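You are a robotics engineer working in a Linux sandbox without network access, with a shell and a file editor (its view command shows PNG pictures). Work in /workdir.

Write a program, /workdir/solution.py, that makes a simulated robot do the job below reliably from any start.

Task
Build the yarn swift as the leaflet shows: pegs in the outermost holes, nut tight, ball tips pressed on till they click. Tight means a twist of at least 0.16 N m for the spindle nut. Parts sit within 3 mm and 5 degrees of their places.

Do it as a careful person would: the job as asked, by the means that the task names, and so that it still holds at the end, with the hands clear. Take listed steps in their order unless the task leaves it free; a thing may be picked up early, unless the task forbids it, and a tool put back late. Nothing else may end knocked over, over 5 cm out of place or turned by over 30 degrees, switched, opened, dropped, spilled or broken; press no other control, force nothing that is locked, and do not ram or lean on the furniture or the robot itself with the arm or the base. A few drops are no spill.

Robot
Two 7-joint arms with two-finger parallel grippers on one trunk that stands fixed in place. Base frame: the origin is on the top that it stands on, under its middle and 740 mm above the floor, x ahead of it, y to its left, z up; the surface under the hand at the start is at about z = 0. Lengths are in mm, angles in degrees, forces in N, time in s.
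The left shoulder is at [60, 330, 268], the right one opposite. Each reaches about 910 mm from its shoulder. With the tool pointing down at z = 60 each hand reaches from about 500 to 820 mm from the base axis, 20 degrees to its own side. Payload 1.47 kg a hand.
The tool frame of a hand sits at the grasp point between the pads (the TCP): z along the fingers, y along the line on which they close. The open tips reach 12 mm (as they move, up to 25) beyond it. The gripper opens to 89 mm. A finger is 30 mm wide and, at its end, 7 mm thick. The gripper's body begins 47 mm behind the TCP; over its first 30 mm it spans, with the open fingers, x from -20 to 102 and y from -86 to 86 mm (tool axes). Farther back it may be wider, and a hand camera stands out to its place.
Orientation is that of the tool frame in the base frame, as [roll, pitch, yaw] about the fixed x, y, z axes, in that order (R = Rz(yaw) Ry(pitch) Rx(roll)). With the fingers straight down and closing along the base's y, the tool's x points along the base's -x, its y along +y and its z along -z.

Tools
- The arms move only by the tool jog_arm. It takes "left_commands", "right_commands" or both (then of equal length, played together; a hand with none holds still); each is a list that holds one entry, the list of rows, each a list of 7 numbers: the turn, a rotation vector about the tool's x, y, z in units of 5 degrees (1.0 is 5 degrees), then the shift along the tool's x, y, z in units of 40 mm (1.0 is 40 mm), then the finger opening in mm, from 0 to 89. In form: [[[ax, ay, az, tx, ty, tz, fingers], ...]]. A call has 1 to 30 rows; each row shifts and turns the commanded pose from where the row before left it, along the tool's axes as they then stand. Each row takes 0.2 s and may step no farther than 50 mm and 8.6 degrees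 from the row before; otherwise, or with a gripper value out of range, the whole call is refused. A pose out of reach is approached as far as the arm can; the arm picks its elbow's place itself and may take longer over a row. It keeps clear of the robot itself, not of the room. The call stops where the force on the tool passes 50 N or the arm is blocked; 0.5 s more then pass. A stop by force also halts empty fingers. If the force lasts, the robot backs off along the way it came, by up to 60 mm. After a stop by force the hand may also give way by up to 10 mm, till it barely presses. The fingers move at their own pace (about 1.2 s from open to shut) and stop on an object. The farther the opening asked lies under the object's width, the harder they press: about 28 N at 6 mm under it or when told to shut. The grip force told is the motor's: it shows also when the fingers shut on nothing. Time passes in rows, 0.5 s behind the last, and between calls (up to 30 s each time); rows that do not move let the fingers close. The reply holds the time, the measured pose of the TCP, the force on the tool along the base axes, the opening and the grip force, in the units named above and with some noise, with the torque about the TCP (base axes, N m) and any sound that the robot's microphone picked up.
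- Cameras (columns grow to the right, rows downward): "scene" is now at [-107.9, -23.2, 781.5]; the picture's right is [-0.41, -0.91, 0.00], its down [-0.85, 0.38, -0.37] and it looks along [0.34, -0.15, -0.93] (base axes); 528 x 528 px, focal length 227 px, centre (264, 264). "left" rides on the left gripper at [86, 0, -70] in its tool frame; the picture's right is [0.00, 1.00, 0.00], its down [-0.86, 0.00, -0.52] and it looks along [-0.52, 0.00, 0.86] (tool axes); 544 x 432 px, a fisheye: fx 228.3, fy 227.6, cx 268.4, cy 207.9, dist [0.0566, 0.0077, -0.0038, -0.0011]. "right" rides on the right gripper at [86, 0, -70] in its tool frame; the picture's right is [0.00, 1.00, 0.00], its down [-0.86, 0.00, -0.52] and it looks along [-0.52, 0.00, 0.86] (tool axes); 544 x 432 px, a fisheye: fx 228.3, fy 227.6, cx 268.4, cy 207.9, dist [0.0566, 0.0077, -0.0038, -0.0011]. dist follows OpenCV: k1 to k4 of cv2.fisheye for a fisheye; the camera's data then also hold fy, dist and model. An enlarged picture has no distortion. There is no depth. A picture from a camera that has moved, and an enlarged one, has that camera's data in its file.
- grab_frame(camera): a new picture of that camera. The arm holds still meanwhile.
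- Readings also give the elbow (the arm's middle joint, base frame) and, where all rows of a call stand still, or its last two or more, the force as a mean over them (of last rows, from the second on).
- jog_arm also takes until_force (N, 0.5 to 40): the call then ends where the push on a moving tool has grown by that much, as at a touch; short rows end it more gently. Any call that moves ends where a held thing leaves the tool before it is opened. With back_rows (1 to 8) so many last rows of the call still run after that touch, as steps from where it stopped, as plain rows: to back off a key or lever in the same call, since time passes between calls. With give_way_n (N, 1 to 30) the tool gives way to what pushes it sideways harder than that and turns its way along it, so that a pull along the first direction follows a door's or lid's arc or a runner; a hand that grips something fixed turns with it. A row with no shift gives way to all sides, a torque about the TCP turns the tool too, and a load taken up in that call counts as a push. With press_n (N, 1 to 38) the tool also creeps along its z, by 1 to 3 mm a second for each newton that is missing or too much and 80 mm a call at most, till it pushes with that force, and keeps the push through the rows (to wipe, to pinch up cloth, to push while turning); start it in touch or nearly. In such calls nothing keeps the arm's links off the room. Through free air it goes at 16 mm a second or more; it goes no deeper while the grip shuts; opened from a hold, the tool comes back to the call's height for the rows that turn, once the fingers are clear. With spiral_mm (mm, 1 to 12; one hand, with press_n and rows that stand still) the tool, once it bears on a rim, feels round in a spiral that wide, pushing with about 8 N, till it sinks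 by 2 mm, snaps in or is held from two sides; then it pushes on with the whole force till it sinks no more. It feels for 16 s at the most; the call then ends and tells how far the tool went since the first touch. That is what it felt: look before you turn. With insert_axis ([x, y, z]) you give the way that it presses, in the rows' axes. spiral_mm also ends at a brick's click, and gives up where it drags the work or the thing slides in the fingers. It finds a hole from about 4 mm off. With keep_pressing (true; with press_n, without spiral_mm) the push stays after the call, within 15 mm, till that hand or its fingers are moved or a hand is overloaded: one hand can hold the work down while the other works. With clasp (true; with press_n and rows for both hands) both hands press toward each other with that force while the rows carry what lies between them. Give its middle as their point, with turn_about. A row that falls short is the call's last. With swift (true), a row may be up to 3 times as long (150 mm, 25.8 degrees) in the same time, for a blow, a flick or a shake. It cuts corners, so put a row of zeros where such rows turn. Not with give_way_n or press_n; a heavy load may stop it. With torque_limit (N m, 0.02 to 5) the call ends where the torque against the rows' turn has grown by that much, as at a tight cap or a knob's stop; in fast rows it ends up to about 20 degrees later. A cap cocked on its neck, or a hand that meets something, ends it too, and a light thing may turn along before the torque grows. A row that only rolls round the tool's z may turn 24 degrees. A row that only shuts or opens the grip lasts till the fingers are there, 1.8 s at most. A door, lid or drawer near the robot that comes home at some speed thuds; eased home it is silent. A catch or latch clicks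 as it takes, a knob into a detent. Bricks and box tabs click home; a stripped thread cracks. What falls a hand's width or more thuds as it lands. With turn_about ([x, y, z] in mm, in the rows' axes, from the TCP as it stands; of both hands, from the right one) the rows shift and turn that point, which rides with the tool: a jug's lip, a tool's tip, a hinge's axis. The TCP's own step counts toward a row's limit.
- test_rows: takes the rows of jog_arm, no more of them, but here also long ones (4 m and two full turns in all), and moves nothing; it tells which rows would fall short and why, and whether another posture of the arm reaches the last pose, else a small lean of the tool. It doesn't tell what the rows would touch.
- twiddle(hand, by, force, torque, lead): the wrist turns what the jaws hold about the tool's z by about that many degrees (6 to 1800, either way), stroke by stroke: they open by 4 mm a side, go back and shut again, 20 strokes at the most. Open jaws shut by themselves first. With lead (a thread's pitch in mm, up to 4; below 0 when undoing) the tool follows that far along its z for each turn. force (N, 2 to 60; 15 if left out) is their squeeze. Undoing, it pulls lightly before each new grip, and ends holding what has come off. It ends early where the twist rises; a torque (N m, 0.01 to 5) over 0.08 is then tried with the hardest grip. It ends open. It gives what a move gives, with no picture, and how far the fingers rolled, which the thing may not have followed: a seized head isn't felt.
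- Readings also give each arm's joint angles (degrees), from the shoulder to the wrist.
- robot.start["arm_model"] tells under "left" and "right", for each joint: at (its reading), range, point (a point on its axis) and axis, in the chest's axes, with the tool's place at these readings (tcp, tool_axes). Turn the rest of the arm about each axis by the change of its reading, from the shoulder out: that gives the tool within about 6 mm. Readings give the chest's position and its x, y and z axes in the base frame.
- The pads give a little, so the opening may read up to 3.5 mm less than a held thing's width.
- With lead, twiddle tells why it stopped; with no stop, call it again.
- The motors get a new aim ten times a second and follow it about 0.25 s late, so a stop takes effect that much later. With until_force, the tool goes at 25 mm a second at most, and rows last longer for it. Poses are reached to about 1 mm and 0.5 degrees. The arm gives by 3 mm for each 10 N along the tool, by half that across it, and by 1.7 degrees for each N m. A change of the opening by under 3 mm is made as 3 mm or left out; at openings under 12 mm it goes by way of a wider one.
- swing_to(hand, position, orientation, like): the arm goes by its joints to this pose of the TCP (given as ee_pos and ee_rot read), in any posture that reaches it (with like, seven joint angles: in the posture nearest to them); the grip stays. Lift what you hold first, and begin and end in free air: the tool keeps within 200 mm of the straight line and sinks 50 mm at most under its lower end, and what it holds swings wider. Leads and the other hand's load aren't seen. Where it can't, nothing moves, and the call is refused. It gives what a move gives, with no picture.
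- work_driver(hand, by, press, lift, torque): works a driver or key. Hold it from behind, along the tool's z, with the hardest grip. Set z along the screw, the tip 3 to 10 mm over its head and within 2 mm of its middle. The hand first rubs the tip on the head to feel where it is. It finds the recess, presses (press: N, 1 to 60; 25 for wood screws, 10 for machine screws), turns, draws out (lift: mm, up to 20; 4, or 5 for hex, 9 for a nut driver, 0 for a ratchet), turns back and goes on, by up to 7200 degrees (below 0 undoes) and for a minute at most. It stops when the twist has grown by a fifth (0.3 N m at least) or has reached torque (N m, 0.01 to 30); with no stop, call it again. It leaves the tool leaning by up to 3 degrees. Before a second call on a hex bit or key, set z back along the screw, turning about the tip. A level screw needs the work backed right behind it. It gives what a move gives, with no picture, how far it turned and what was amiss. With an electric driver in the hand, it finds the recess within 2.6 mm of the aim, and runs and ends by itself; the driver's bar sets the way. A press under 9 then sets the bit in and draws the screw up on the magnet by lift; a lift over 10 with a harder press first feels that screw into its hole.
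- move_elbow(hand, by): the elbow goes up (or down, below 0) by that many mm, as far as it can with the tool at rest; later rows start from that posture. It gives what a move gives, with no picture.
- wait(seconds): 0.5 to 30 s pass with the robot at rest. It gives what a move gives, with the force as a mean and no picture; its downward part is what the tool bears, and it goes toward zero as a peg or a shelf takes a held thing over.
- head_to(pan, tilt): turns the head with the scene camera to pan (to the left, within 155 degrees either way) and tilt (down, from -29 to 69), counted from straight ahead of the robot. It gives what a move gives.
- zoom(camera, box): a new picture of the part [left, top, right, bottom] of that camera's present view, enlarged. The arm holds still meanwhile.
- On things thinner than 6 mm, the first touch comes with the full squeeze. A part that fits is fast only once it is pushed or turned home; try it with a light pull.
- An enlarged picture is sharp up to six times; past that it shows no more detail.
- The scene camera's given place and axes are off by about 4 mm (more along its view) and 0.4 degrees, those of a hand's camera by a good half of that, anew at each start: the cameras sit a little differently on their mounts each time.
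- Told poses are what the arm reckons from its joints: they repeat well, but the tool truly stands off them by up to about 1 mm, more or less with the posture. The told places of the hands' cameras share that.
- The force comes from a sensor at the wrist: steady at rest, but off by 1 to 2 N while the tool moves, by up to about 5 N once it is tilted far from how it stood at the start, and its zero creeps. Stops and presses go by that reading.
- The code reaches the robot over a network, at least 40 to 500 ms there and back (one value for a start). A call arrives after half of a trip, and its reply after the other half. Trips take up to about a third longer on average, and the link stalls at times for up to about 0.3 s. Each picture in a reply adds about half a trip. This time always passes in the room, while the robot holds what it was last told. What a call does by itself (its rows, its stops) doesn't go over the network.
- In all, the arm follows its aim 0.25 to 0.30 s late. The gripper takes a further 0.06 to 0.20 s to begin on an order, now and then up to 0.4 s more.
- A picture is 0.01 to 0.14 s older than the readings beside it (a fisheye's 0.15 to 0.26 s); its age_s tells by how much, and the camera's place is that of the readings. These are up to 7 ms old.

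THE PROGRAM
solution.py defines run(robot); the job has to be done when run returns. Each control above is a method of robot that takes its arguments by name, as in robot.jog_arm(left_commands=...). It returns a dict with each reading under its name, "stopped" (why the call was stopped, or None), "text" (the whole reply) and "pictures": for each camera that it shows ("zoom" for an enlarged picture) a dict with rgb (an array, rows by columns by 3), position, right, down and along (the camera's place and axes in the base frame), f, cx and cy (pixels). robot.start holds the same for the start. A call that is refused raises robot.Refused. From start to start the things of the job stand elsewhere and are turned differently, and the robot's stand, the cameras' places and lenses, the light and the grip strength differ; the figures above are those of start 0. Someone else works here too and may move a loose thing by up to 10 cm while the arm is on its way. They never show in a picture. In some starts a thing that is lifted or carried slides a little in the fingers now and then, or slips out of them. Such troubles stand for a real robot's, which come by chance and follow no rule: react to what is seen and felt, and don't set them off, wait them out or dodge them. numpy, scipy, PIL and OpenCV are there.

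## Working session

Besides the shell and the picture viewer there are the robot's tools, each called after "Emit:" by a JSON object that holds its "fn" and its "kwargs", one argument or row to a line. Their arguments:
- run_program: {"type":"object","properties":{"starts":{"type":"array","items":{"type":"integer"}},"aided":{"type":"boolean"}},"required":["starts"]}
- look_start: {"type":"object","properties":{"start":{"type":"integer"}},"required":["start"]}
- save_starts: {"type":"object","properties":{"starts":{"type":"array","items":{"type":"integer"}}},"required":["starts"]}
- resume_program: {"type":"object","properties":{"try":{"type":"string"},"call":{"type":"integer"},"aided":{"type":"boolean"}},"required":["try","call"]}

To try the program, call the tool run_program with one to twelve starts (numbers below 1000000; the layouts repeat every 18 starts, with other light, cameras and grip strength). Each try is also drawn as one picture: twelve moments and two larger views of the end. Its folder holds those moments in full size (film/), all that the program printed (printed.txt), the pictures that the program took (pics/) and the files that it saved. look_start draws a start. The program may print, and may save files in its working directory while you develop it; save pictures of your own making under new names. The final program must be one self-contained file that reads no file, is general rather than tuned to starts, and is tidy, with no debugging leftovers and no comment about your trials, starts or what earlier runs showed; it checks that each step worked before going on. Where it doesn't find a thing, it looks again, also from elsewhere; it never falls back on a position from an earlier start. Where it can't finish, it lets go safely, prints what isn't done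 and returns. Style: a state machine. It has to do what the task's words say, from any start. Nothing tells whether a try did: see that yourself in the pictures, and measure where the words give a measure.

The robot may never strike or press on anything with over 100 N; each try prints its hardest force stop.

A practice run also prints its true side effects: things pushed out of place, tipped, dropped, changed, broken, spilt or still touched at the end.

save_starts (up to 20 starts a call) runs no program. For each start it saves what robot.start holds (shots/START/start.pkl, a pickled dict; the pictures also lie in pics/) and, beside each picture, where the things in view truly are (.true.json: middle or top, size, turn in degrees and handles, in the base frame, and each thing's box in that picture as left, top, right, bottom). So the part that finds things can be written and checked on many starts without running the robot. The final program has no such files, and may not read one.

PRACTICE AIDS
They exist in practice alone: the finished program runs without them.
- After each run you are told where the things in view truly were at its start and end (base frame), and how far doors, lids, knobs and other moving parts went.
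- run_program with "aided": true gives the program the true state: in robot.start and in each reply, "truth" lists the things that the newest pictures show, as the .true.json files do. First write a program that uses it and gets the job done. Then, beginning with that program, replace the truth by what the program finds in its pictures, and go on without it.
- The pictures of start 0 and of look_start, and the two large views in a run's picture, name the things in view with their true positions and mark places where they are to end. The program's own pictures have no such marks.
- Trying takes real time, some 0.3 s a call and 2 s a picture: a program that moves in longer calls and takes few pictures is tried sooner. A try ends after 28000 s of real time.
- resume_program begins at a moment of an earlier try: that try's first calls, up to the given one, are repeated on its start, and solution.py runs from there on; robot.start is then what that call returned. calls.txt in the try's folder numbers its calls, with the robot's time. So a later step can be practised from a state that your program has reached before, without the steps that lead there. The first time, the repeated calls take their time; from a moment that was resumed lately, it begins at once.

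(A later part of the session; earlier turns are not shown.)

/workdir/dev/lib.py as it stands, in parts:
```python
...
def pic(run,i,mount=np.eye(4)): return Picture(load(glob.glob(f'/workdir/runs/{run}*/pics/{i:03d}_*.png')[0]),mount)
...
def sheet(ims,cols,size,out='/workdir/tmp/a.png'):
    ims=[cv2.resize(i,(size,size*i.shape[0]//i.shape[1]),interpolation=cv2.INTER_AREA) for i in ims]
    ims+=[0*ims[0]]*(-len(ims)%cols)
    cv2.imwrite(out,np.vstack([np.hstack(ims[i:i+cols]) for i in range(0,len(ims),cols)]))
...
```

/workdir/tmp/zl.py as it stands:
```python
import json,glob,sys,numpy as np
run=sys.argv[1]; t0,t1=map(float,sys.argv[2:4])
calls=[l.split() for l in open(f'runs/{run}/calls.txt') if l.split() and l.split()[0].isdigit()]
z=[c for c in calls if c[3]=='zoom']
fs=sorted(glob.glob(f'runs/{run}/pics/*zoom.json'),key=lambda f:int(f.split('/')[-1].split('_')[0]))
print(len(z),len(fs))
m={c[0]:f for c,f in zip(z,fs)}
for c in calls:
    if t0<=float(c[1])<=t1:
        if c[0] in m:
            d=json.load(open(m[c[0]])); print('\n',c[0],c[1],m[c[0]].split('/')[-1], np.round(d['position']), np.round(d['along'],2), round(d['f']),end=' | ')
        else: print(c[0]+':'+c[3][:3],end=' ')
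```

```bash
cd /workdir; cat src/50_plan.py; cat tmp/e.py; cat dev/build.py; cat tmp/t145.py
```

```text
# ---------------------------------------------------------------- planning

HOVER, LIFT, FINGER_PLAY, FINGER_HALF = 70., 10., 14., 15.
ARM_LEVEL = 70.
QUARTERS = (0, 90, 180, 270)
LOWER_ARM, UPPER_ARM, NUT = 4, 5, 7
TALL = ('base', 'peg')

# A step of the leaflet: the part, the step whose part carries it, and its place on that part.
Step = namedtuple('Step', 'name on place')
STEPS = [
    Step('base', None, np.eye(4)),
    Step('foot', 0, upright((0, 0, 0), 90)),
    Step('spacer', 0, frame((0, 0, 22))),
    Step('washer', 0, frame((0, 0, 62))),
    Step('lower arm', 0, frame((0, 0, ARM_LEVEL))),
    Step('upper arm', LOWER_ARM, upright((0, 0, 0), 90)),
    Step('washer', 0, frame((0, 0, ARM_LEVEL + 18))),
    Step('nut', 0, frame((0, 0, ARM_LEVEL + 28))),
    *(Step('peg', arm, upright(flat(yaw) * PEG_RADIUS + UP * 18, yaw))
      for arm in (LOWER_ARM, UPPER_ARM) for yaw in (0, 180)),
    *(Step('ball', peg, frame((0, 0, PEG_SHOULDER))) for peg in range(8, 12)),
]

# How a part is taken: the width between the fingers, how low their tips may go, and the choices
# of lean, of the place along a bar and of the camera's heading.
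Grip = namedtuple('Grip', 'width floor leans offsets headings', defaults=((0,), (0,)))
GRIPS = {
    'base': Grip(8.2, 58, (0, 15, 28), (0,), range(0, 180, 15)),
    'foot': Grip(40, 2.5, (0, 12), (68,)),
    'lower arm': Grip(34, 2, (0, 12, -12), (44, 70), (180, 0)),
    'upper arm': Grip(34, 2, (0, 12, -12), (44, 70), (180, 0)),
    'spacer': Grip(38, 27, (0, 12, -12)),
    'washer': Grip(32, 1, (0, 7, -7)),
    'nut': Grip(30.5, 3, (0,)),
    'peg': Grip(14, 45, (0, 15, -15, 30)),
    'ball': Grip(27.8, 1.5, (0, 12, -12)),
}
# Leans, and holds off the pads' middle, that only serve to fetch a small part out of a tight corner.
STEEP_LEANS, EDGE_OFFSETS = (12, 20, 27, 33, -20, -27, -35, -45), (0, 9, -9)
# The hand can lean this far either way at the table, so it rights a fallen part by up to their difference.
LEAST_LEAN, MOST_LEAN = -62, 33
FALLEN_LEANS = (LEAST_LEAN, -45, -20, 0, 20, MOST_LEAN)
FALLEN_OFFSETS = {'base': (34, 60), 'peg': (6, -24, 34), 'ball': (-2,)}
DRAG, DRAG_LEANS = 45., (0, 15, 30, -15, -30, -45, -58)
DRAG_OFFSETS = {'base': (45, -45), 'lower arm': (45, -45), 'foot': (0, 50, -50), 'upper arm': (0, 50, -50),
                'washer': (0, 9), 'nut': (0, 9)}

# A push fit: the heights over its seat at which a part meets its mate, gets tight, stays on by itself
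# and is handed over to the fingertips; the steps of force that lead it in, and the most that the fingers' hold bears.
PushFit = namedtuple('PushFit', 'meets tight stays enough forces firm')
PUSH_FITS = {'peg': PushFit(PEG_STEM, 12.5, 10.5, 4, (7, 11, 14), 14),
             'ball': PushFit(PEG_TOP - PEG_SHOULDER, 9.5, 8, 4.5, (3.5, 5, 6.5), 10)}
PUSH_TILT = 7.


def hover_over(part, picks, slant):
    """From where the hand comes to a part: from over it or, slanting, along the fingers."""
    if part.name in TALL:
        return raised(picks, HOVER * (2 if part.fallen else 1))
    return raised(picks, LIFT) @ frame(UP * (LIFT - HOVER)) if slant else raised(picks, HOVER)


class Move(namedtuple('Move', 'score hand part width hold pick put slant drags', defaults=(False,))):
    """hold is the tool's pose in the part's frame; pick and put are the tool's poses in the room."""

    @property
    def hover(self):
        return hover_over(self.part, self.pick, self.slant)


def grips_of(part, cornered):
    """The grips to try on a part; more of them if it lies where the usual ones don't reach it."""
    grip = GRIPS[part.name]
    if part.fallen:
        offsets = FALLEN_OFFSETS.get(part.name, (0,))
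        grip = Grip(44 if part.name == 'spacer' else grip.width, 1.5, FALLEN_LEANS, offsets, (180, 0))
        return [grip if cornered else grip._replace(offsets=offsets[:1], headings=(180,))]
    if cornered and not part.kind.length:
        return [grip._replace(leans=STEEP_LEANS), grip._replace(leans=(0, 7, -7), offsets=EDGE_OFFSETS)]
    return [grip]


def holds_of(part, grip):
    """Tool poses in a part's frame, each with its drawback."""
    found, toll = [], .06 if part.fallen else 12 / max(*grip.leans, 1)
    own_bar = obstacles_of('base', np.eye(4))[:1] if part.name == 'base' else []
    for lean, offset, heading in product(grip.leans, grip.offsets, grip.headings):
        # The fingers' lower corner stands so near that their slanting edge meets the part low down.
        side, a = math.copysign(1, lean), math.radians(abs(lean))
        beside = min(FINGER_HALF * math.cos(a), min(part.kind.top / 4 - 1, 4) / max(math.tan(a), .01))
        corner = downward((offset, 0, grip.floor) + flat(heading) * side * beside, heading, lean)
        hold = inv(part.rest) @ corner @ frame((-side * FINGER_HALF, 0, -tip_reach(grip.width)))
        if gaps(own_bar, placed(hold, gripper_balls(grip.width + FINGER_PLAY))) > 2:
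            found.append((hold, abs(lean) * toll + abs(offset - grip.offsets[0]) / 3))
    return found


def spins(name, pose):
    """A part's pose at each heading that will do as well."""
    turns = upright((0, 0, 0), np.arange(0., 360, 180 if KINDS[name].length else 15))
    return frame(place_of(pose), turns[:, :3, :3] @ pose[:3, :3])


def alike(part):
    """The poses in which a part would lie just as it does."""
    return spins(part.name, part.pose) if abs(part.pose[2, 2]) > .99 else part.pose[None]


def needs_righting(part):
    return part.fallen and part.name not in TALL


def next_poses(part, target):
    """Where a part may go next: to the target or, if it has to be righted first, less tilted to where it lies."""
    if not needs_righting(part):
        return spins(part.name, target)
    now = round(tilt_of(part.pose))
    least = now + LEAST_LEAN - MOST_LEAN
    tilt = min([rest for rest in RESTS[part.name] if least <= rest < now], default=least)
    return spins(part.name, part.ground @ resting(part.name, tilt))


def rise_over(name, target):
    """How far over its place a part is brought, so that the camera sees that place."""
    if name in PUSH_FITS or tilt_of(target) > 5 or target[2, 3] < 1 and name != 'foot':
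        return 60.
    return SPINDLE_TOP - target[2, 3] + (30 if KINDS[name].length else 62 if name == 'spacer' else 42)


def ease(room, hand, stops, obstacles, opening):
    """How well a hand can work at each of some poses: a score and the joint angles.

    stops holds these poses and, alike, the others that it passes on the same errand without a change of posture.
    """
    poses = np.concatenate(stops)
    q, ok = hand.chain.inverse(poses)
    first, gap = q[:len(stops[0])], np.full(len(q), -1.)
    ok &= (abs(q - np.tile(first, (len(stops), 1))).max(1) < 70) & ~hand.shuns(poses)
    if ok.any():
        gap[ok] = room.clearance(hand, q[ok], obstacles, gripper_balls(opening))
    score = np.minimum(gap, 20) - np.maximum(abs(q[:, 6]) - 60, 0) / 20 - np.maximum(abs(q[:, 3] - 104) - 64, 0) / 2
    return np.where(gap > 2, score, -np.inf).reshape(len(stops), -1).min(0), first


def stops_for(room, name, puts, target):
    """The tool's poses over a part's place, on it and, where it is pushed on, with the cross tipped."""
    stops = [puts, raised(puts, rise_over(name, target))]
    if name in PUSH_FITS and target[2, 3] > ARM_LEVEL:
        hub = place_of(room.named('base')[0].pose) + UP * ARM_LEVEL
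        stops.append(tipping(hub, place_of(target), PUSH_TILT) @ puts)
    return stops


def moves_for(room, hand, part, targets, cornered=False, slant=False):
    """Ways for one hand to bring a part to one of the target poses, which share one place."""
    grips, target = grips_of(part, cornered), targets[0]
    obstacles, opening = room.obstacles(hand, without=[part]), grips[0].width + FINGER_PLAY
    below = [p for p in room.parts if p.fitted and norm(place_of(p.pose)[:2] - place_of(target)[:2]) < 10]
    beside = room.obstacles(hand, without=[part] + below)
    found = []
    for hold, drawback in (entry for grip in grips for entry in holds_of(part, grip)):
        picks, puts = alike(part) @ hold, targets @ hold
        if not LEAST_LEAN - 1 < math.degrees(math.atan2(-puts[0, 2, 0], -puts[0, 2, 2])) < MOST_LEAN + 1:
            continue
        pick_scores, pick_q = ease(room, hand, [picks, hover_over(part, picks, slant)], obstacles, opening)
        if pick_scores.max() == -np.inf:
            continue
        put_scores, put_q = ease(room, hand, stops_for(room, part.name, puts, target), beside, opening)
        scores = pick_scores[:, None] + put_scores - abs(pick_q[:, None, 6] - put_q[:, 6]) / 40 - drawback
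        for i, j in zip(*np.unravel_index(np.argsort(-scores, None)[:4], scores.shape)):
            if scores[i, j] > -np.inf:
                found.append(Move(scores[i, j], hand, part, grips[0].width, hold, picks[i], puts[j], slant))
    return found


def can_carry(room, move):
    """Whether a free way leads to a part that has strayed, and from where a part is lifted to where it is lowered."""
    hand, name, load_pose = move.hand, move.part.name, inv(move.hold)
    ends = np.stack([move.hover, raised(move.put, rise_over(name, move.put @ load_pose))])
    q, empty = hand.chain.inverse(ends)[0], gripper_balls(hand.width)
    if move.part.misses and room.route(hand, hand.joints, q[0], room.obstacles(hand), empty) is None:
        return False
    if move.drags:
        return True
    balls = np.vstack([gripper_balls(move.width), placed(load_pose, part_balls(name))])
    obstacles = room.obstacles(hand, without=[move.part])
    return room.clearance(hand, q, obstacles, balls).min() > 1 and room.route(hand, *q, obstacles, balls) is not None


def best_of(room, moves):
    return next((move for move in sorted(moves, key=lambda move: -move.score)[:8] if can_carry(room, move)), None)


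def moves_toward(room, hand, parts, target):
    return [move for part in parts for move in moves_for(room, hand, part, next_poses(part, target))]


def rank_sites(room, hand, near):
    """Poses for the base foot near a pose, by the room that they leave the swift and the hand."""
    base, = room.named('base')
    grid = lattice(np.arange(-100., 241, 10), np.arange(-200., 201, 10), np.arange(-85., 86, 5))
    sites = upright(place_of(near) + grid * [1, 1, 0], yaw_of(near) + grid[:, 2])
    fixed = room.walls() + MAST + room.columns()
    lying = fixed + room.shapes(p for p in room.parts if p is not base)
    standing = fixed + room.shapes(room.named('leaflet', 'rack'))
    standing += [post(*place_of(p.pose)[:2], 60 if p.kind.length else 30, 0, 200)
                 for p in room.named('lower arm', 'upper arm', 'washer', 'nut', 'peg', 'ball')]

    def cross(radii, z, radius):
        return np.array([(*(flat(yaw) * r)[:2], z, radius) for yaw in QUARTERS for r in radii])

    ends = placed(sites, cross([PEG_RADIUS], 0, 0))[..., :2]
    spans = norm(ends - hand.chain.shoulder[:2])
    score = np.minimum.reduce([norm(place_of(sites)[:, :2] - hand.chain.shoulder[:2]) - 195,
                               spans.min(1) - 130, 620 - spans.max(1), ends[..., 0].min(1) - 60,
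                               ends[..., 1].min(1) - room.table_sides[0], room.table_sides[1] - ends[..., 1].max(1)])
    for obstacles, balls in ((lying, cross(range(30, 140, 26), 11, 22)),
                             (standing, np.vstack([cross(range(80, 210, 25), 78, 19), cross([PEG_RADIUS], 170, 25)]))):
        open_ = score > 0
        score[open_] = np.minimum(score[open_], gaps(obstacles, placed(sites[open_], balls)))
    score = np.minimum(score, 45) - norm(grid[:, :2]) / 60 - abs(grid[:, 2]) / 40 - 999 * (score < 5)
    while score.max() > -100:
        best = score.argmax()
        yield sites[best]
        score[norm((grid - grid[best]) * [1, 1, 2]) < 35] = -999


def landings(room, worker, part, target):
    """The part as it would lie at free places from which the worker can bring it on; the handiest first."""
    room, (right, left) = copy(room), room.table_sides
    room.parts = [other for other in room.parts if other is not part]
    taken = MAST + room.columns() + room.shapes(room.parts)
    spots = lattice(np.arange(60., 520, 30), np.arange(right + 60, left - 60, 30), [0.])
    spots = spots[gaps(taken, placed(frame(spots), np.array([(0, 0, z, 60) for z in (10, 70, 130)]))) > 0]
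    spots = spots[np.argsort(norm(spots - place_of(part.pose + target) / 2))]
    for spot, turn in product(spots[:120:5], (0, 45, -45, 90) if part.fallen or part.kind.length else (0,)):
        landing = Part(part.name, upright(spot, heading_of(worker.chain.shoulder - spot) + turn) @ part.rest)
        balls = placed(landing.pose, part_balls(part.name))
        if (room.on_table(balls) and gaps(taken, balls) > 15
                and any(move.score > 10 for move in moves_toward(room, worker, [landing], target))):
            yield landing


def best_relay(room, worker, parts, target, slant):
    """A move that sets one of the parts down where the worker can take it."""
    for hand, part in product(sorted(room.hands, key=lambda h: h is not worker), parts):
        choices = (moves_for(room, hand, part, alike(landing), True, slant)
                   for landing in islice(landings(room, worker, part, target), 12))
        for moves in islice(filter(None, choices), 4):
            move = best_of(room, moves)
            if move:
                return move
    return None


def ways_out(room, part):
    """The best free shifts along the table for a cornered part, each with the room that it has after it."""
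    taken = [o._replace(pad=40) for o in MAST + room.columns()] + room.shapes(p for p in room.parts if p is not part)
    ways = DRAG * flat(np.arange(0., 360, 15))
    poses = shifted(part.pose, np.linspace(0, 1, 8)[:, None, None] * ways)
    free = gaps(taken, placed(poses, part_balls(part.name)))
    open_ = (free[0] < 50) & (free.min(0) > np.minimum(free[0], 8) - 2)
    open_ &= room.on_table(place_of(part.pose) + 2 * ways[:, None])
    return sorted(zip(ways[open_], free[-1, open_]), key=lambda entry: -entry[1])[:3]


def best_drag(room, parts):
    """A move that slides one of the parts out of a tight corner under the shut fingertips."""
    found = []
    for hand, part in product(room.hands, parts):
        kind, width, obstacles = part.kind, GRIPS[part.name].width, room.obstacles(hand, without=[part])
        offsets, headings, leans = lattice(DRAG_OFFSETS.get(part.name, (0,)), range(0, 360, 15), DRAG_LEANS).T
        top = place_of(part.ground) + UP * 2 * carry(part.pose, UP * (kind.bottom + kind.top) / 2)[2]
        for (way, free), slant in product(ways_out(room, part), (False, True)):
            picks = downward(top + np.outer(offsets, part.pose[:3, 0] if kind.length else unit(way)), headings, leans)
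            picks = picks @ frame(np.outer(np.sign(leans), (-FINGER_HALF, 0, 0)) - UP * SHUT_TIP)
            puts = shifted(picks, way)
            stops = [picks, puts, hover_over(part, puts, slant), hover_over(part, picks, slant)]
            scores = np.minimum(ease(room, hand, stops, obstacles, 0)[0],
                                ease(room, hand, stops[-1:], obstacles, width + FINGER_PLAY)[0])
            scores += free - abs(leans) / 4 - abs(offsets) / 8
            i = scores.argmax()
            if scores[i] > -np.inf:
                hold = inv(part.pose) @ picks[i]
                found.append(Move(scores[i], hand, part, width, hold, picks[i], puts[i], slant, drags=True))
    return best_of(room, found)


def rehearse(room, hand, site):
    """How many of the steps a hand can do with the base at a site."""
    room, built = copy(room), []
    room.parts = [copy(part) for part in room.parts]
    for step in STEPS:
        target = site if step.on is None else built[step.on].pose @ step.place
        spare = [part for part in room.named(step.name) if not part.fitted]
        move = best_of(room, moves_toward(room, hand, spare, target))
        part = move.part if move else spare[0]
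        if not move and (part.kind.length and not part.misses or not any(landings(room, hand, part, target))):
            break
        part.pose, part.fitted = target, True
        built.append(part)
    return len(built)

def experiment(job, name):
    rd = job.hands[0].readings
    rd.update({k: v for k, v in job.hands[0].robot.start.items() if k != 'pictures'})
    for h in job.hands:
        h.aim, h.opening, h.trail, h.load = h.pose, h.width, [], None
    job.parked = {'right'}
    job.site = upright((323, 194, 0), -54)
    for step, part in zip(STEPS, job.built):
        part.pose = job.site if step.on is None else job.built[step.on].pose @ step.place
    w, = [p for p in job.room.named('washer') if not p.fitted]
    w.lose(); w.pose = upright((107, -250, 0))
    job.troubles, job.part = 1, None
    tick = Job.tick_off
    def tick_off(self):
        r = tick(self)
        return self.finish if len(self.built) >= 7 else r
    Job.tick_off = tick_off
    job.run(job.measure_swift)
import sys,glob,re,base64,zlib
# build.py final | dev [rundir call [experiment.py]]
src=''.join(open(f).read() for f in sorted(glob.glob('/workdir/src/*.py')))
if sys.argv[1]!='final':
    states=re.findall(r'    def (\w+)\(self\):',src[src.index('# -- states'):])
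    states=[s for s in states if s not in('seat_pose','let_go')]
    res=None
    if len(sys.argv)>2:
        c=int(sys.argv[3]); res=(c,base64.b64encode(zlib.compress(open(glob.glob(f'/workdir/runs/{sys.argv[2]}*/state_{c:04d}.pkl')[0],'rb').read())).decode())
    src+=f'\n_STATES={states}\n_RESUME={res!r}\n'+open('/workdir/dev/trailer.py').read()
    if len(sys.argv)>4: src+=open(sys.argv[4]).read()
compile(src,'solution.py','exec'); open('/workdir/solution.py','w').write(src)
exec(open('dev/lib.py').read())
r='053_start145'
ps=[pic(r,i) for i in (41,44,46,49)]
best=None
for yaw in (-46,-42,-38,-34,-30):
    try:
        m,p=fit_mount(ps,KINDS['base'].solids,upright((271,362,0),yaw)); s=np.mean([shows(q,KINDS['base'].solids,p) for q in ps])
        if best is None or s>best[0]: best=(s,m,p)
    except Trouble: pass
s,M,B=best; print(s,place_of(M),place_of(B),yaw_of(B)); pickle.dump((M,B),open('tmp/m145.pkl','wb'))
hub=np.array([270.,361,0]); ims=[]
def loc(i,sol,az,z,reach=15):
    P=pic(r,i,M); f=best_fit(fit([P],sol,upright(hub+flat(a)*200+UP*z,a),(5,5,0,0,0,2*(sol is ARM_END)),(reach,reach,0)) for a in az+np.arange(-8,9,2.))
    d=place_of(f.pose)-hub; print(i,'sup %.2f'%f.support,place_of(f.pose),'r %.1f az %.1f'%(norm(d[:2]),heading_of(d))); ims.append(draw(P,sol,f.pose,str(i)))
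def arm(i,az,name='lower arm'):
    P=pic(r,i,M); t=turn_of(P,Part(name,upright(hub+UP*70,az))); print(i,'   arm az %.1f'%(az+t)); ims.append(draw(P,KINDS[name].solids,upright(hub+UP*70,az+t),str(i)))
ball=KINDS['ball'].solids
loc(433,ARM_END,145,88); loc(478,PEG_END,145,88); arm(478,145)
loc(621,PEG_END,-35,88); loc(658,ball,-35,177.5)
loc(678,PEG_END,145,88); arm(678,145); loc(718,ball,145,177.5); arm(718,145)
loc(737,PEG_END,58,88); arm(737,58); arm(758,58); arm(783,58)
for i in (789,792,800,956,967): arm(i,58,'upper arm')
sheet(ims,6,260)
```

```bash
cd /workdir; cat dev/lib.py; cat dev/trailer.py; cat tmp/pegs.py; ls runs | tail -20; ls runs/053_start145* | head; python3 tmp/zl.py 053_start145 0 100000 | sed -n 1,5p
```

```text
import glob, json, sys, time, pickle, os
for _f in sorted(glob.glob('/workdir/src/*.py')): exec(compile(open(_f).read(), _f, 'exec'))
np.set_printoptions(precision=2, suppress=True, linewidth=160)
def load(f):
    c=json.load(open(f[:-4]+'.json'))
    for k in ('position','right','down','along','dist'):
        if k in c: c[k]=np.array(c[k],float)
    c['rgb']=cv2.imread(f)[...,::-1].copy(); return c
def pic(run,i,mount=np.eye(4)): return Picture(load(glob.glob(f'/workdir/runs/{run}*/pics/{i:03d}_*.png')[0]),mount)
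def draw(p,solids,pose,text=''):
    im=p.rgb.astype(np.uint8)[...,::-1].copy(); t=Trace(p,solids,pose)
    for u in t.pixels: cv2.circle(im,tuple(int(v*16) for v in u),22,(0,255,0),-1,cv2.LINE_AA,4)
    cv2.putText(im,text,(4,22),0,.7,(0,255,255),2); return im
def sheet(ims,cols,size,out='/workdir/tmp/a.png'):
    ims=[cv2.resize(i,(size,size*i.shape[0]//i.shape[1]),interpolation=cv2.INTER_AREA) for i in ims]
    ims+=[0*ims[0]]*(-len(ims)%cols)
    cv2.imwrite(out,np.vstack([np.hstack(ims[i:i+cols]) for i in range(0,len(ims),cols)]))
class FakeRobot:
    class Refused(Exception): pass
    def __init__(s,st): s.start=pickle.load(open(f'/workdir/shots/{st}/start.pkl','rb'))
def fake_room(st):
    r=FakeRobot(st); rd={k:v for k,v in r.start.items() if k!='pictures'}
    hands=[Hand(r,n,rd) for n in('left','right')]; room=Room(hands,pickle.load(open('/workdir/tmp/sides.pkl','rb'))[st]); room.parts=[]
    L=pickle.load(open('/workdir/tmp/layouts.pkl','rb'))[st]
    for k,v in L.items():
        v=sorted(v,key=lambda p:p[1,3]); names={'foot':['base','foot'],'arm':['lower arm','upper arm']}.get(k,[k]*4)
        room.parts+=[Part(n,p) for n,p in zip(names,v)]
    room.parts+=[Part('peg',L['rack'][0]@frame((x,0,22))) for x in RACK_PLACES]
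    return room
def topview(room,extra=(),text=''):
    im=np.full((300,620,3),255,np.uint8); y0=room.table_sides[1]+60
    def px(p): return (int((y0-p[1])*.4),int((650-p[0])*.4))
    def box(o,c):
        h=np.array(o.half,float)
        if h[0]==0 and abs(o.pose[2,2])<.5: cv2.line(im,px(carry(o.pose,-h)),px(carry(o.pose,h)),(0,160,0),5)
        elif h[0]==0: cv2.circle(im,px(place_of(o.pose)),int(o.radius*.4),c,1)
        else: cv2.polylines(im,[cv2.convexHull(np.array([px(carry(o.pose,h*[a,b,d])) for a in(-1,1) for b in(-1,1) for d in(-1,1)]))],True,c,1)
    for o in room.walls()+MAST+room.columns(): box(o,(0,0,0))
    for p in room.parts:
        for o in obstacles_of(p.name,p.pose): box(o,(0,0,200) if p.name=='ball' else (150,80,0))
    for n,p in extra:
        for o in obstacles_of(n,p): box(o,(0,160,0))
    cv2.putText(im,text,(4,18),0,.55,(0,0,0),1); return im
def state(run,call):
    G=globals()
    class U(pickle.Unpickler):
        def persistent_load(s,i): return None if i=='robot' else G[i]
    return U(open(glob.glob(f'/workdir/runs/{run}*/state_{call:04d}.pkl')[0],'rb')).load()[0]
def logged(run,n):
    """picture, solids, guess, result of a logged fit"""
    d=glob.glob(f'/workdir/runs/{run}*')[0]
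    rec=[r for r in pickle.load(open(d+'/fits.pkl','rb')) if r[0]==n][0]; told,pose,gr=rec[2][0]
    best=None
    for f in glob.glob(d+'/pics/*zoom.json'):
        c=json.load(open(f)); e=norm(np.array(c['position'])-place_of(told))+norm(np.array(c['along'])-told[:3,2])*50
        if e<.5:
            P=Picture(load(f[:-5]+'.png'),inv(told)@pose,gr); k=(abs(P.project(carry(rec[4],[0,0,np.mean([s[1][0] if s[0]=='Drum' else 10 for s in rec[7]])]))-272).max())
            if best is None or k<best[0]: best=(k,P)
    return best[1],[globals()[a](*b) for a,b in rec[7]],rec[3],rec[4]
from scipy.spatial import cKDTree
def dims(factory,views,free=None):
    """views: (picture, pose, free axes 'xyz')"""
    d=np.array(factory.__defaults__,float); d0=d.copy(); poses=[v[1] for v in views]
    for it in range(7):
        T=[]
        for k,(P,_,ax) in enumerate(views):
            r=fit([P],factory(*d),poses[k],[5*('x' in ax),5*('y' in ax),5*('z' in ax),0,0,0],(3*('x' in ax),3*('y' in ax),0) if it==0 else (0,0,0)); poses[k]=r.pose
            t=Trace(P,factory(*d),r.pose); t.snap(P.slopes(1.3),1.4 if it<3 else .6); T.append(t)
        def res(v):
            out=[]
            for k,(P,_,ax) in enumerate(views):
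                t=T[k]; X=poses[k]@frame(v[len(d)+3*k:][:3]*[a in ax for a in 'xyz']); eye=carry(inv(X),place_of(P.pose))
                pts,tg=(np.vstack(a) for a in zip(*(e for s in factory(*v[:len(d)]) for e in s.edges(eye))))
                _,j=cKDTree(pts).query(t.points); pts,tg=pts[j],tg[j]
                u=P.project(carry(X,pts)); n=unit((P.project(carry(X,pts+.1*tg))-u)[:,::-1]*[1,-1]); n*=np.sign(np.sum(n*t.normals,1))[:,None]
                out.append(t.weights*np.sum((u-t.edges)*n,1)/t.scale)
            return np.concatenate(out)
        v=np.r_[d,np.zeros(3*len(views))]; r=res(v); J=np.clip(np.stack([(res(v+1e-3*e)-r)/1e-3 for e in np.eye(len(v))],1),-4,4); w=1/(1+(r/.3)**2)
        v=v-np.linalg.solve(J.T@(w[:,None]*J)+.3*np.eye(len(v)),J.T@(w*r)); d=v[:len(d)]
        poses=[X@frame(v[len(d)+3*k:][:3]) for k,X in enumerate(poses)]
    print(factory.__name__,dict(zip(factory.__code__.co_varnames,d.round(2).tolist())))
    ims=[]
    for (P,G,ax),X in zip(views,poses):
        r=fit([P],factory(*d),X,[5,5,5,0,0,0],(0,0,0)); print('  ',place_of(X),place_of(inv(G)@X),'free',place_of(inv(X)@r.pose),'%.2f'%r.support); ims.append(draw(P,factory(*d),X))
    return ims
def gather(runs,want):
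    """(run, fit number, who, picture, solids, result) of logged fits for which want(who, solids, rec) holds"""
    out=[]
    for d in runs:
        recs=pickle.load(open(d+'/fits.pkl','rb')); pics=[(f,json.load(open(f))) for f in sorted(glob.glob(d+'/pics/*zoom.json'))]
        who={int(l.split()[1]):l.split()[2] for l in open(d+'/log.txt') if l.startswith('  fit ')}
        for r in recs:
            S=[globals()[a](*b) for a,b in r[7]]
            if not want(who[r[0]],S,r): continue
            told,pose,gr=r[2][0]; best=None
            for f,c in pics:
                if norm(np.array(c['position'])-place_of(told))+norm(np.array(c['along'])-told[:3,2])*50<.05:
                    P=Picture(load(f[:-5]+'.png'),inv(told)@pose,gr); best=P
            if best: out.append((d[-2:],r[0],who[r[0]],best,S,r[4]))
    return out
def zooms(d):
    """call number -> picture file"""
    fs=sorted(glob.glob(d+'/pics/*zoom.png'),key=lambda f:int(os.path.basename(f).split('_')[0]))
    cs=[int(l.split()[0]) for l in open(d+'/calls.txt') if l.rstrip().endswith('zoom')]
    assert len(fs)==len(cs),(len(fs),len(cs))
    return dict(zip(cs,fs))


# ======== development wrapper
import builtins, pickle, io, base64, zlib, time, traceback, os
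np.set_printoptions(precision=1, suppress=True, linewidth=200)
_log = open('log.txt', 'w')
def log(*a): builtins.print(*a, file=_log, flush=True)
def print(*a): log('PRINT', *a); builtins.print(*a)
_G = globals(); _N = {'calls': 0, 'fits': 0, 'sheet': []}
class _Proxy:
    def __init__(s, r): s._r = r; s.start = r.start; s.Refused = r.Refused
    def __getattr__(s, name):
        def f(**k):
            _N['calls'] += 1
            h = k.get('hand') or k.get('camera') or ('left' if 'left_commands' in k else 'right')
            try: o = getattr(s._r, name)(**k)
            except s.Refused as e: log(' ', _N['calls'], name, 'REFUSED', e); raise
            if name in ('zoom', 'grab_frame'): return o
            ex = {a: b for a, b in k.items() if 'commands' not in a and a not in ('hand', 'position', 'orientation', 'like')}
            g = lambda w: np.array(o[h + '_' + w])
            txt = [l for l in o['text'].split('\n') if l.strip() and not l.startswith(('left_', 'right_', 'chest', 'head pan', 'time_s', 'right joints', 'left joints'))]
            log(' ', _N['calls'], '%.0fs' % o['time_s'], name[:5], h[0], len(k[h + '_commands'][0]) if name == 'jog_arm' else '', ex or '', g('ee_pos'), g('ee_rot'), 'F', g('contact_force'), 'T', (g('ft_torque') * 100).round().astype(int), 'w', g('width'), g('finger_force'), *[t[:22] if 'changed by as much' in t else t for t in txt])
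            return o
        return f
class _P(pickle.Pickler):
    def persistent_id(s, o):
        if isinstance(o, _Proxy): return 'robot'
        if isinstance(o, type) and _G.get(o.__name__) is o: return o.__name__
class _U(pickle.Unpickler):
    def persistent_load(s, i): return s.robot if i == 'robot' else _G[i]
def _draw(p, solids, pose, text):
    im = p.rgb.astype(np.uint8)[..., ::-1].copy()
    for u in Trace(p, solids, pose).pixels: cv2.circle(im, tuple(int(v * 16) for v in u), 24, (0, 255, 0), -1, cv2.LINE_AA, 4)
    cv2.putText(im, text, (4, 28), 0, .9, (0, 255, 255), 2); return im
_fit = fit
def fit(pictures, solids, guess, spread, search, *k):
    r = _fit(pictures, solids, guess, spread, search, *k); _N['fits'] += 1
    who = traceback.extract_stack()[-2].name
    if who.startswith('<'): who = traceback.extract_stack()[-3].name
    log('  fit', _N['fits'], who, 'sup %.2f' % r.support, 'n', len(r.traces[0].points), 'at', place_of(r.pose), 'd', place_of(inv(guess) @ r.pose), turn_between(guess, r.pose))
    cv2.imwrite('fit_%03d.jpg' % _N['fits'], _draw(pictures[0], solids, r.pose, '%d %s %.2f' % (_N['fits'], who, r.support)))
    _FITS.append((_N['fits'], _N['calls'], [(p.told, p.pose, p.gripper) for p in pictures], guess, r.pose, spread, search, [(type(x).__name__, tuple(x)) for x in solids])); pickle.dump(_FITS, open('fits.pkl', 'wb'))
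    return r
_FITS = []
_shows = shows
def shows(*a):
    r = _shows(*a); log('  shows %.2f' % r); return r
_fit_mount = fit_mount
def fit_mount(*a):
    m, p = _fit_mount(*a); log('  mount', place_of(m), (turn_between(np.eye(4), m) * 10), 'body', place_of(p), yaw_of(p)); return m, p
_follow = Push.follow
def _f(s, poses):
    _follow(s, poses); log('     push F %.1f h %.1f' % (s.force, s.height), np.array(s.drift), 'rock' if traceback.extract_stack()[-2].name == 'rock' else '')
Push.follow = _f
def _wrap(name):
    f = getattr(Job, name)
    def g(self):
        if not _N.get('depth'):
            b = io.BytesIO(); _P(b).dump((self, name)); open('state_%04d.pkl' % _N['calls'], 'wb').write(b.getvalue())
        log('STATE', name, 'call', _N['calls'], 'built', len(self.built), self.part.name if self.part else '')
        try: return f(self)
        except Trouble as t: log('TROUBLE', t); raise
    g.__name__ = name; setattr(Job, name, g)
import inspect, re
for _n in _STATES: _wrap(_n)
_run = run
def run(robot):
    r = _Proxy(robot)
    try:
        if _RESUME:
            u = _U(io.BytesIO(zlib.decompress(base64.b64decode(_RESUME[1])))); u.robot = r; job, name = u.load(); _N['calls'] = _RESUME[0]
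            if 'experiment' in _G: return experiment(job, name)
            if hasattr(job, 'run'): return job.run(getattr(job, name))
            state = getattr(job, name)
            while state: state = state()
        else: _run(r)
    except Exception:
        log(traceback.format_exc()); builtins.print(traceback.format_exc()[-400:])
import glob,re,sys
for d in sorted(sum([glob.glob(f'runs/{a}*') for a in sys.argv[1:]],[])):
    log=open(d+'/log.txt').read(); parts=re.split(r'^(?=STATE )',log,flags=re.M); out=[]
    for i,p in enumerate(parts):
        m=re.match(r'STATE press_home call (\d+) built (\d+) peg',p)
        if not m: continue
        v=[(float(a),float(b),c) for a,b,c in re.findall(r'push F (\S+) h (\S+) (\[.*?\])',p)]
        g=[(float(a),float(b)) for a,b in re.findall(r'push F (\S+) h (\S+)',parts[i-1])]
        at=lambda f:next((h for F,h,_ in v if F>=f),9)
        ck=re.search(r'check sup (\S+).* d \[(.*?)\]',parts[i+1])
        out.append(f"{m[1]}: {at(4):4.1f} {at(10):4.1f} {at(14):4.1f} {v[-1][1]:4.1f}@{v[-1][0]:2.0f} d{','.join(ck[2].split()[:2]) if ck else '':10}")
    print(d[5:].replace('_start','/'),' |'.join(out))
051_start128
051_start129
051_start130
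051_start131
051_start132
051_start133
052_start118
053_start134
053_start135
053_start136
053_start137
053_start138
053_start139
053_start140
053_start141
053_start142
053_start143
053_start144
053_start145
054_start145
calls.txt
film
film.png
pics
printed.txt
solution.py
125 125
1:swi 2:swi 
 3 8.3 004_zoom.json [ 396. -168.  500.] [-0.52 -0.   -0.86] 336 | 
 4 9.3 005_zoom.json [ 396. -168.  500.] [-0.52 -0.   -0.86] 290 | 5:swi 6:swi 
 7 13.7 009_zoom.json [395. 280. 500.] [-0.52  0.   -0.86] 330 | 
```

```bash
cd /workdir; python3 tmp/zl.py 053_start145 0 100000 | awk '$1>300 && $1<640' | cut -c1-170; cat > tmp/v.py <<'E'
exec(open('dev/lib.py').read())
r='053_start145'
sheet([pic(r,i).rgb.astype(np.uint8)[...,::-1] for i in (415,478,543,601)],2,540)
E
python3 tmp/v.py
```

```text
 308 688.0 353_zoom.json [320. 431. 270.] [-0.3  -0.42 -0.86] 290 | 309:swi 310:jog 
 311 693.5 356_zoom.json [372.  15. 232.] [-0.51 -0.06 -0.86] 769 | 312:jog 313:jog 314:jog 315:jog 316:jog 317:jog 318:jog 319:jog 320:jog 321:jog 
 322 708.1 367_zoom.json [376.  12. 163.] [-0.51 -0.06 -0.86] 439 | 323:jog 324:jog 325:swi 326:swi 
 327 716.5 372_zoom.json [482. 314. 287.] [-0.3  -0.42 -0.85] 442 | 
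 328 717.1 373_zoom.json [482. 314. 287.] [-0.3  -0.42 -0.85] 1666 | 329:jog 330:jog 331:jog 332:jog 333:jog 334:jog 335:jog 336:jog 337:jog 338:jog 339:jog 340:jog 341:j
 344 740.4 390_zoom.json [483. 314. 231.] [-0.32 -0.43 -0.84] 443 | 345:jog 346:jog 347:jog 348:jog 349:jog 350:jog 351:jog 352:jog 353:jog 354:jog 355:jog 356:jog 357:jo
 368 774.8 415_zoom.json [481. 312. 308.] [-0.31 -0.41 -0.86] 986 | 369:swi 370:swi 371:jog 
 372 779.8 419_zoom.json [445. -35. 210.] [-0.66  0.29 -0.69] 717 | 373:jog 374:jog 375:jog 376:jog 377:jog 378:jog 
 379 790.0 426_zoom.json [444. -35. 140.] [-0.66  0.29 -0.69] 463 | 380:jog 381:jog 382:swi 383:swi 
 384 800.3 432_zoom.json [ 92. 586. 266.] [ 0.11 -0.71 -0.69] 463 | 
 385 800.7 433_zoom.json [ 92. 586. 266.] [ 0.11 -0.71 -0.69] 1591 | 386:jog 387:jog 388:jog 389:jog 390:jog 391:jog 392:jog 393:jog 394:jog 395:jog 396:jog 397:jog 398:j
 406 829.7 454_zoom.json [ 89. 586. 209.] [ 0.11 -0.72 -0.68] 464 | 407:jog 408:jog 409:jog 410:jog 411:jog 412:jog 413:jog 414:jog 415:jog 416:jog 417:jog 418:jog 419:jo
 429 862.8 478_zoom.json [ 90. 573. 297.] [ 0.09 -0.6  -0.8 ] 971 | 430:swi 431:swi 432:swi 433:jog 
 434 871.2 483_zoom.json [320. -16. 232.] [-0.51  0.08 -0.86] 770 | 435:jog 436:jog 437:jog 438:jog 439:jog 440:jog 441:jog 442:jog 443:jog 444:jog 
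 445 885.5 494_zoom.json [321. -16. 162.] [-0.51  0.08 -0.86] 438 | 446:jog 447:jog 448:swi 449:swi 
 450 895.0 500_zoom.json [396. 608. 287.] [-0.05 -0.51 -0.86] 438 | 
 451 895.5 501_zoom.json [396. 608. 287.] [-0.05 -0.51 -0.86] 1666 | 452:jog 453:jog 454:jog 455:jog 456:jog 457:jog 458:jog 459:jog 460:jog 461:jog 462:jog 463:jog 464:j
 469 922.1 519_zoom.json [389. 615. 231.] [-0.05 -0.52 -0.85] 438 | 470:jog 471:jog 472:jog 473:jog 474:jog 475:jog 476:jog 477:jog 478:jog 479:jog 480:jog 481:jog 482:jo
 492 955.6 543_zoom.json [389. 616. 307.] [-0.05 -0.51 -0.86] 984 | 493:swi 494:swi 495:jog 
 496 961.4 547_zoom.json [168. -93. 231.] [ 0.08  0.51 -0.86] 769 | 497:jog 498:jog 499:jog 500:jog 501:jog 502:jog 
 503 971.3 554_zoom.json [169. -93. 162.] [ 0.08  0.51 -0.86] 437 | 504:jog 505:jog 506:swi 
 507 978.2 558_zoom.json [178. 111. 288.] [-0.11  0.51 -0.86] 438 | 
 508 978.7 559_zoom.json [178. 111. 288.] [-0.11  0.51 -0.86] 1666 | 509:jog 510:jog 511:jog 512:jog 513:jog 514:jog 515:jog 516:jog 517:jog 518:jog 519:jog 520:jog 521:j
 528 1006.5 580_zoom.json [175. 111. 231.] [-0.11  0.51 -0.85] 438 | 529:jog 530:jog 531:jog 532:jog 533:jog 534:jog 535:jog 536:jog 537:jog 538:jog 539:jog 540:jog 541:j
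 549 1038.2 601_zoom.json [175. 111. 307.] [-0.11  0.51 -0.86] 985 | 550:swi 551:jog 
 552 1042.8 605_zoom.json [ 224. -158.  165.] [-0.    0.52 -0.85] 1376 | 553:jog 554:jog 555:jog 556:jog 557:jog 558:jog 559:jog 560:jog 561:jog 562:jog 
 563 1057.0 616_zoom.json [ 225. -160.   96.] [-0.    0.52 -0.85] 798 | 564:jog 565:jog 566:swi 
 567 1064.8 620_zoom.json [507. 206. 334.] [-0.43  0.28 -0.86] 798 | 
 568 1065.3 621_zoom.json [507. 206. 334.] [-0.43  0.28 -0.86] 1694 | 569:jog 570:jog 571:jog 572:jog 573:jog 574:jog 575:jog 576:jog 577:jog 578:jog 579:jog 580:jog 581:
 584 1088.8 637_zoom.json [506. 201. 279.] [-0.43  0.29 -0.85] 799 | 585:jog 586:jog 587:jog 588:jog 589:jog 590:jog 591:jog 592:jog 593:jog 594:jog 595:jog 596:jog 597:j
 604 1118.1 658_zoom.json [506. 202. 321.] [-0.43  0.29 -0.85] 948 | 605:swi 606:swi 607:jog 
 608 1123.7 662_zoom.json [ 183. -162.  149.] [-0.49  0.48 -0.73] 1329 | 609:jog 610:jog 611:jog 612:jog 613:jog 614:jog 615:jog 616:jog 
 617 1135.7 671_zoom.json [ 182. -165.   79.] [-0.49  0.48 -0.73] 825 | 618:jog 619:jog 620:swi 621:swi 622:swi 
 623 1148.5 677_zoom.json [ 63. 569. 317.] [ 0.28 -0.62 -0.73] 824 | 
 624 1148.9 678_zoom.json [ 63. 569. 317.] [ 0.28 -0.62 -0.73] 1683 | 625:jog 626:jog 627:jog 628:jog 629:jog 630:jog 631:jog 632:jog 633:jog 634:jog 635:jog 636:jog 637:
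```

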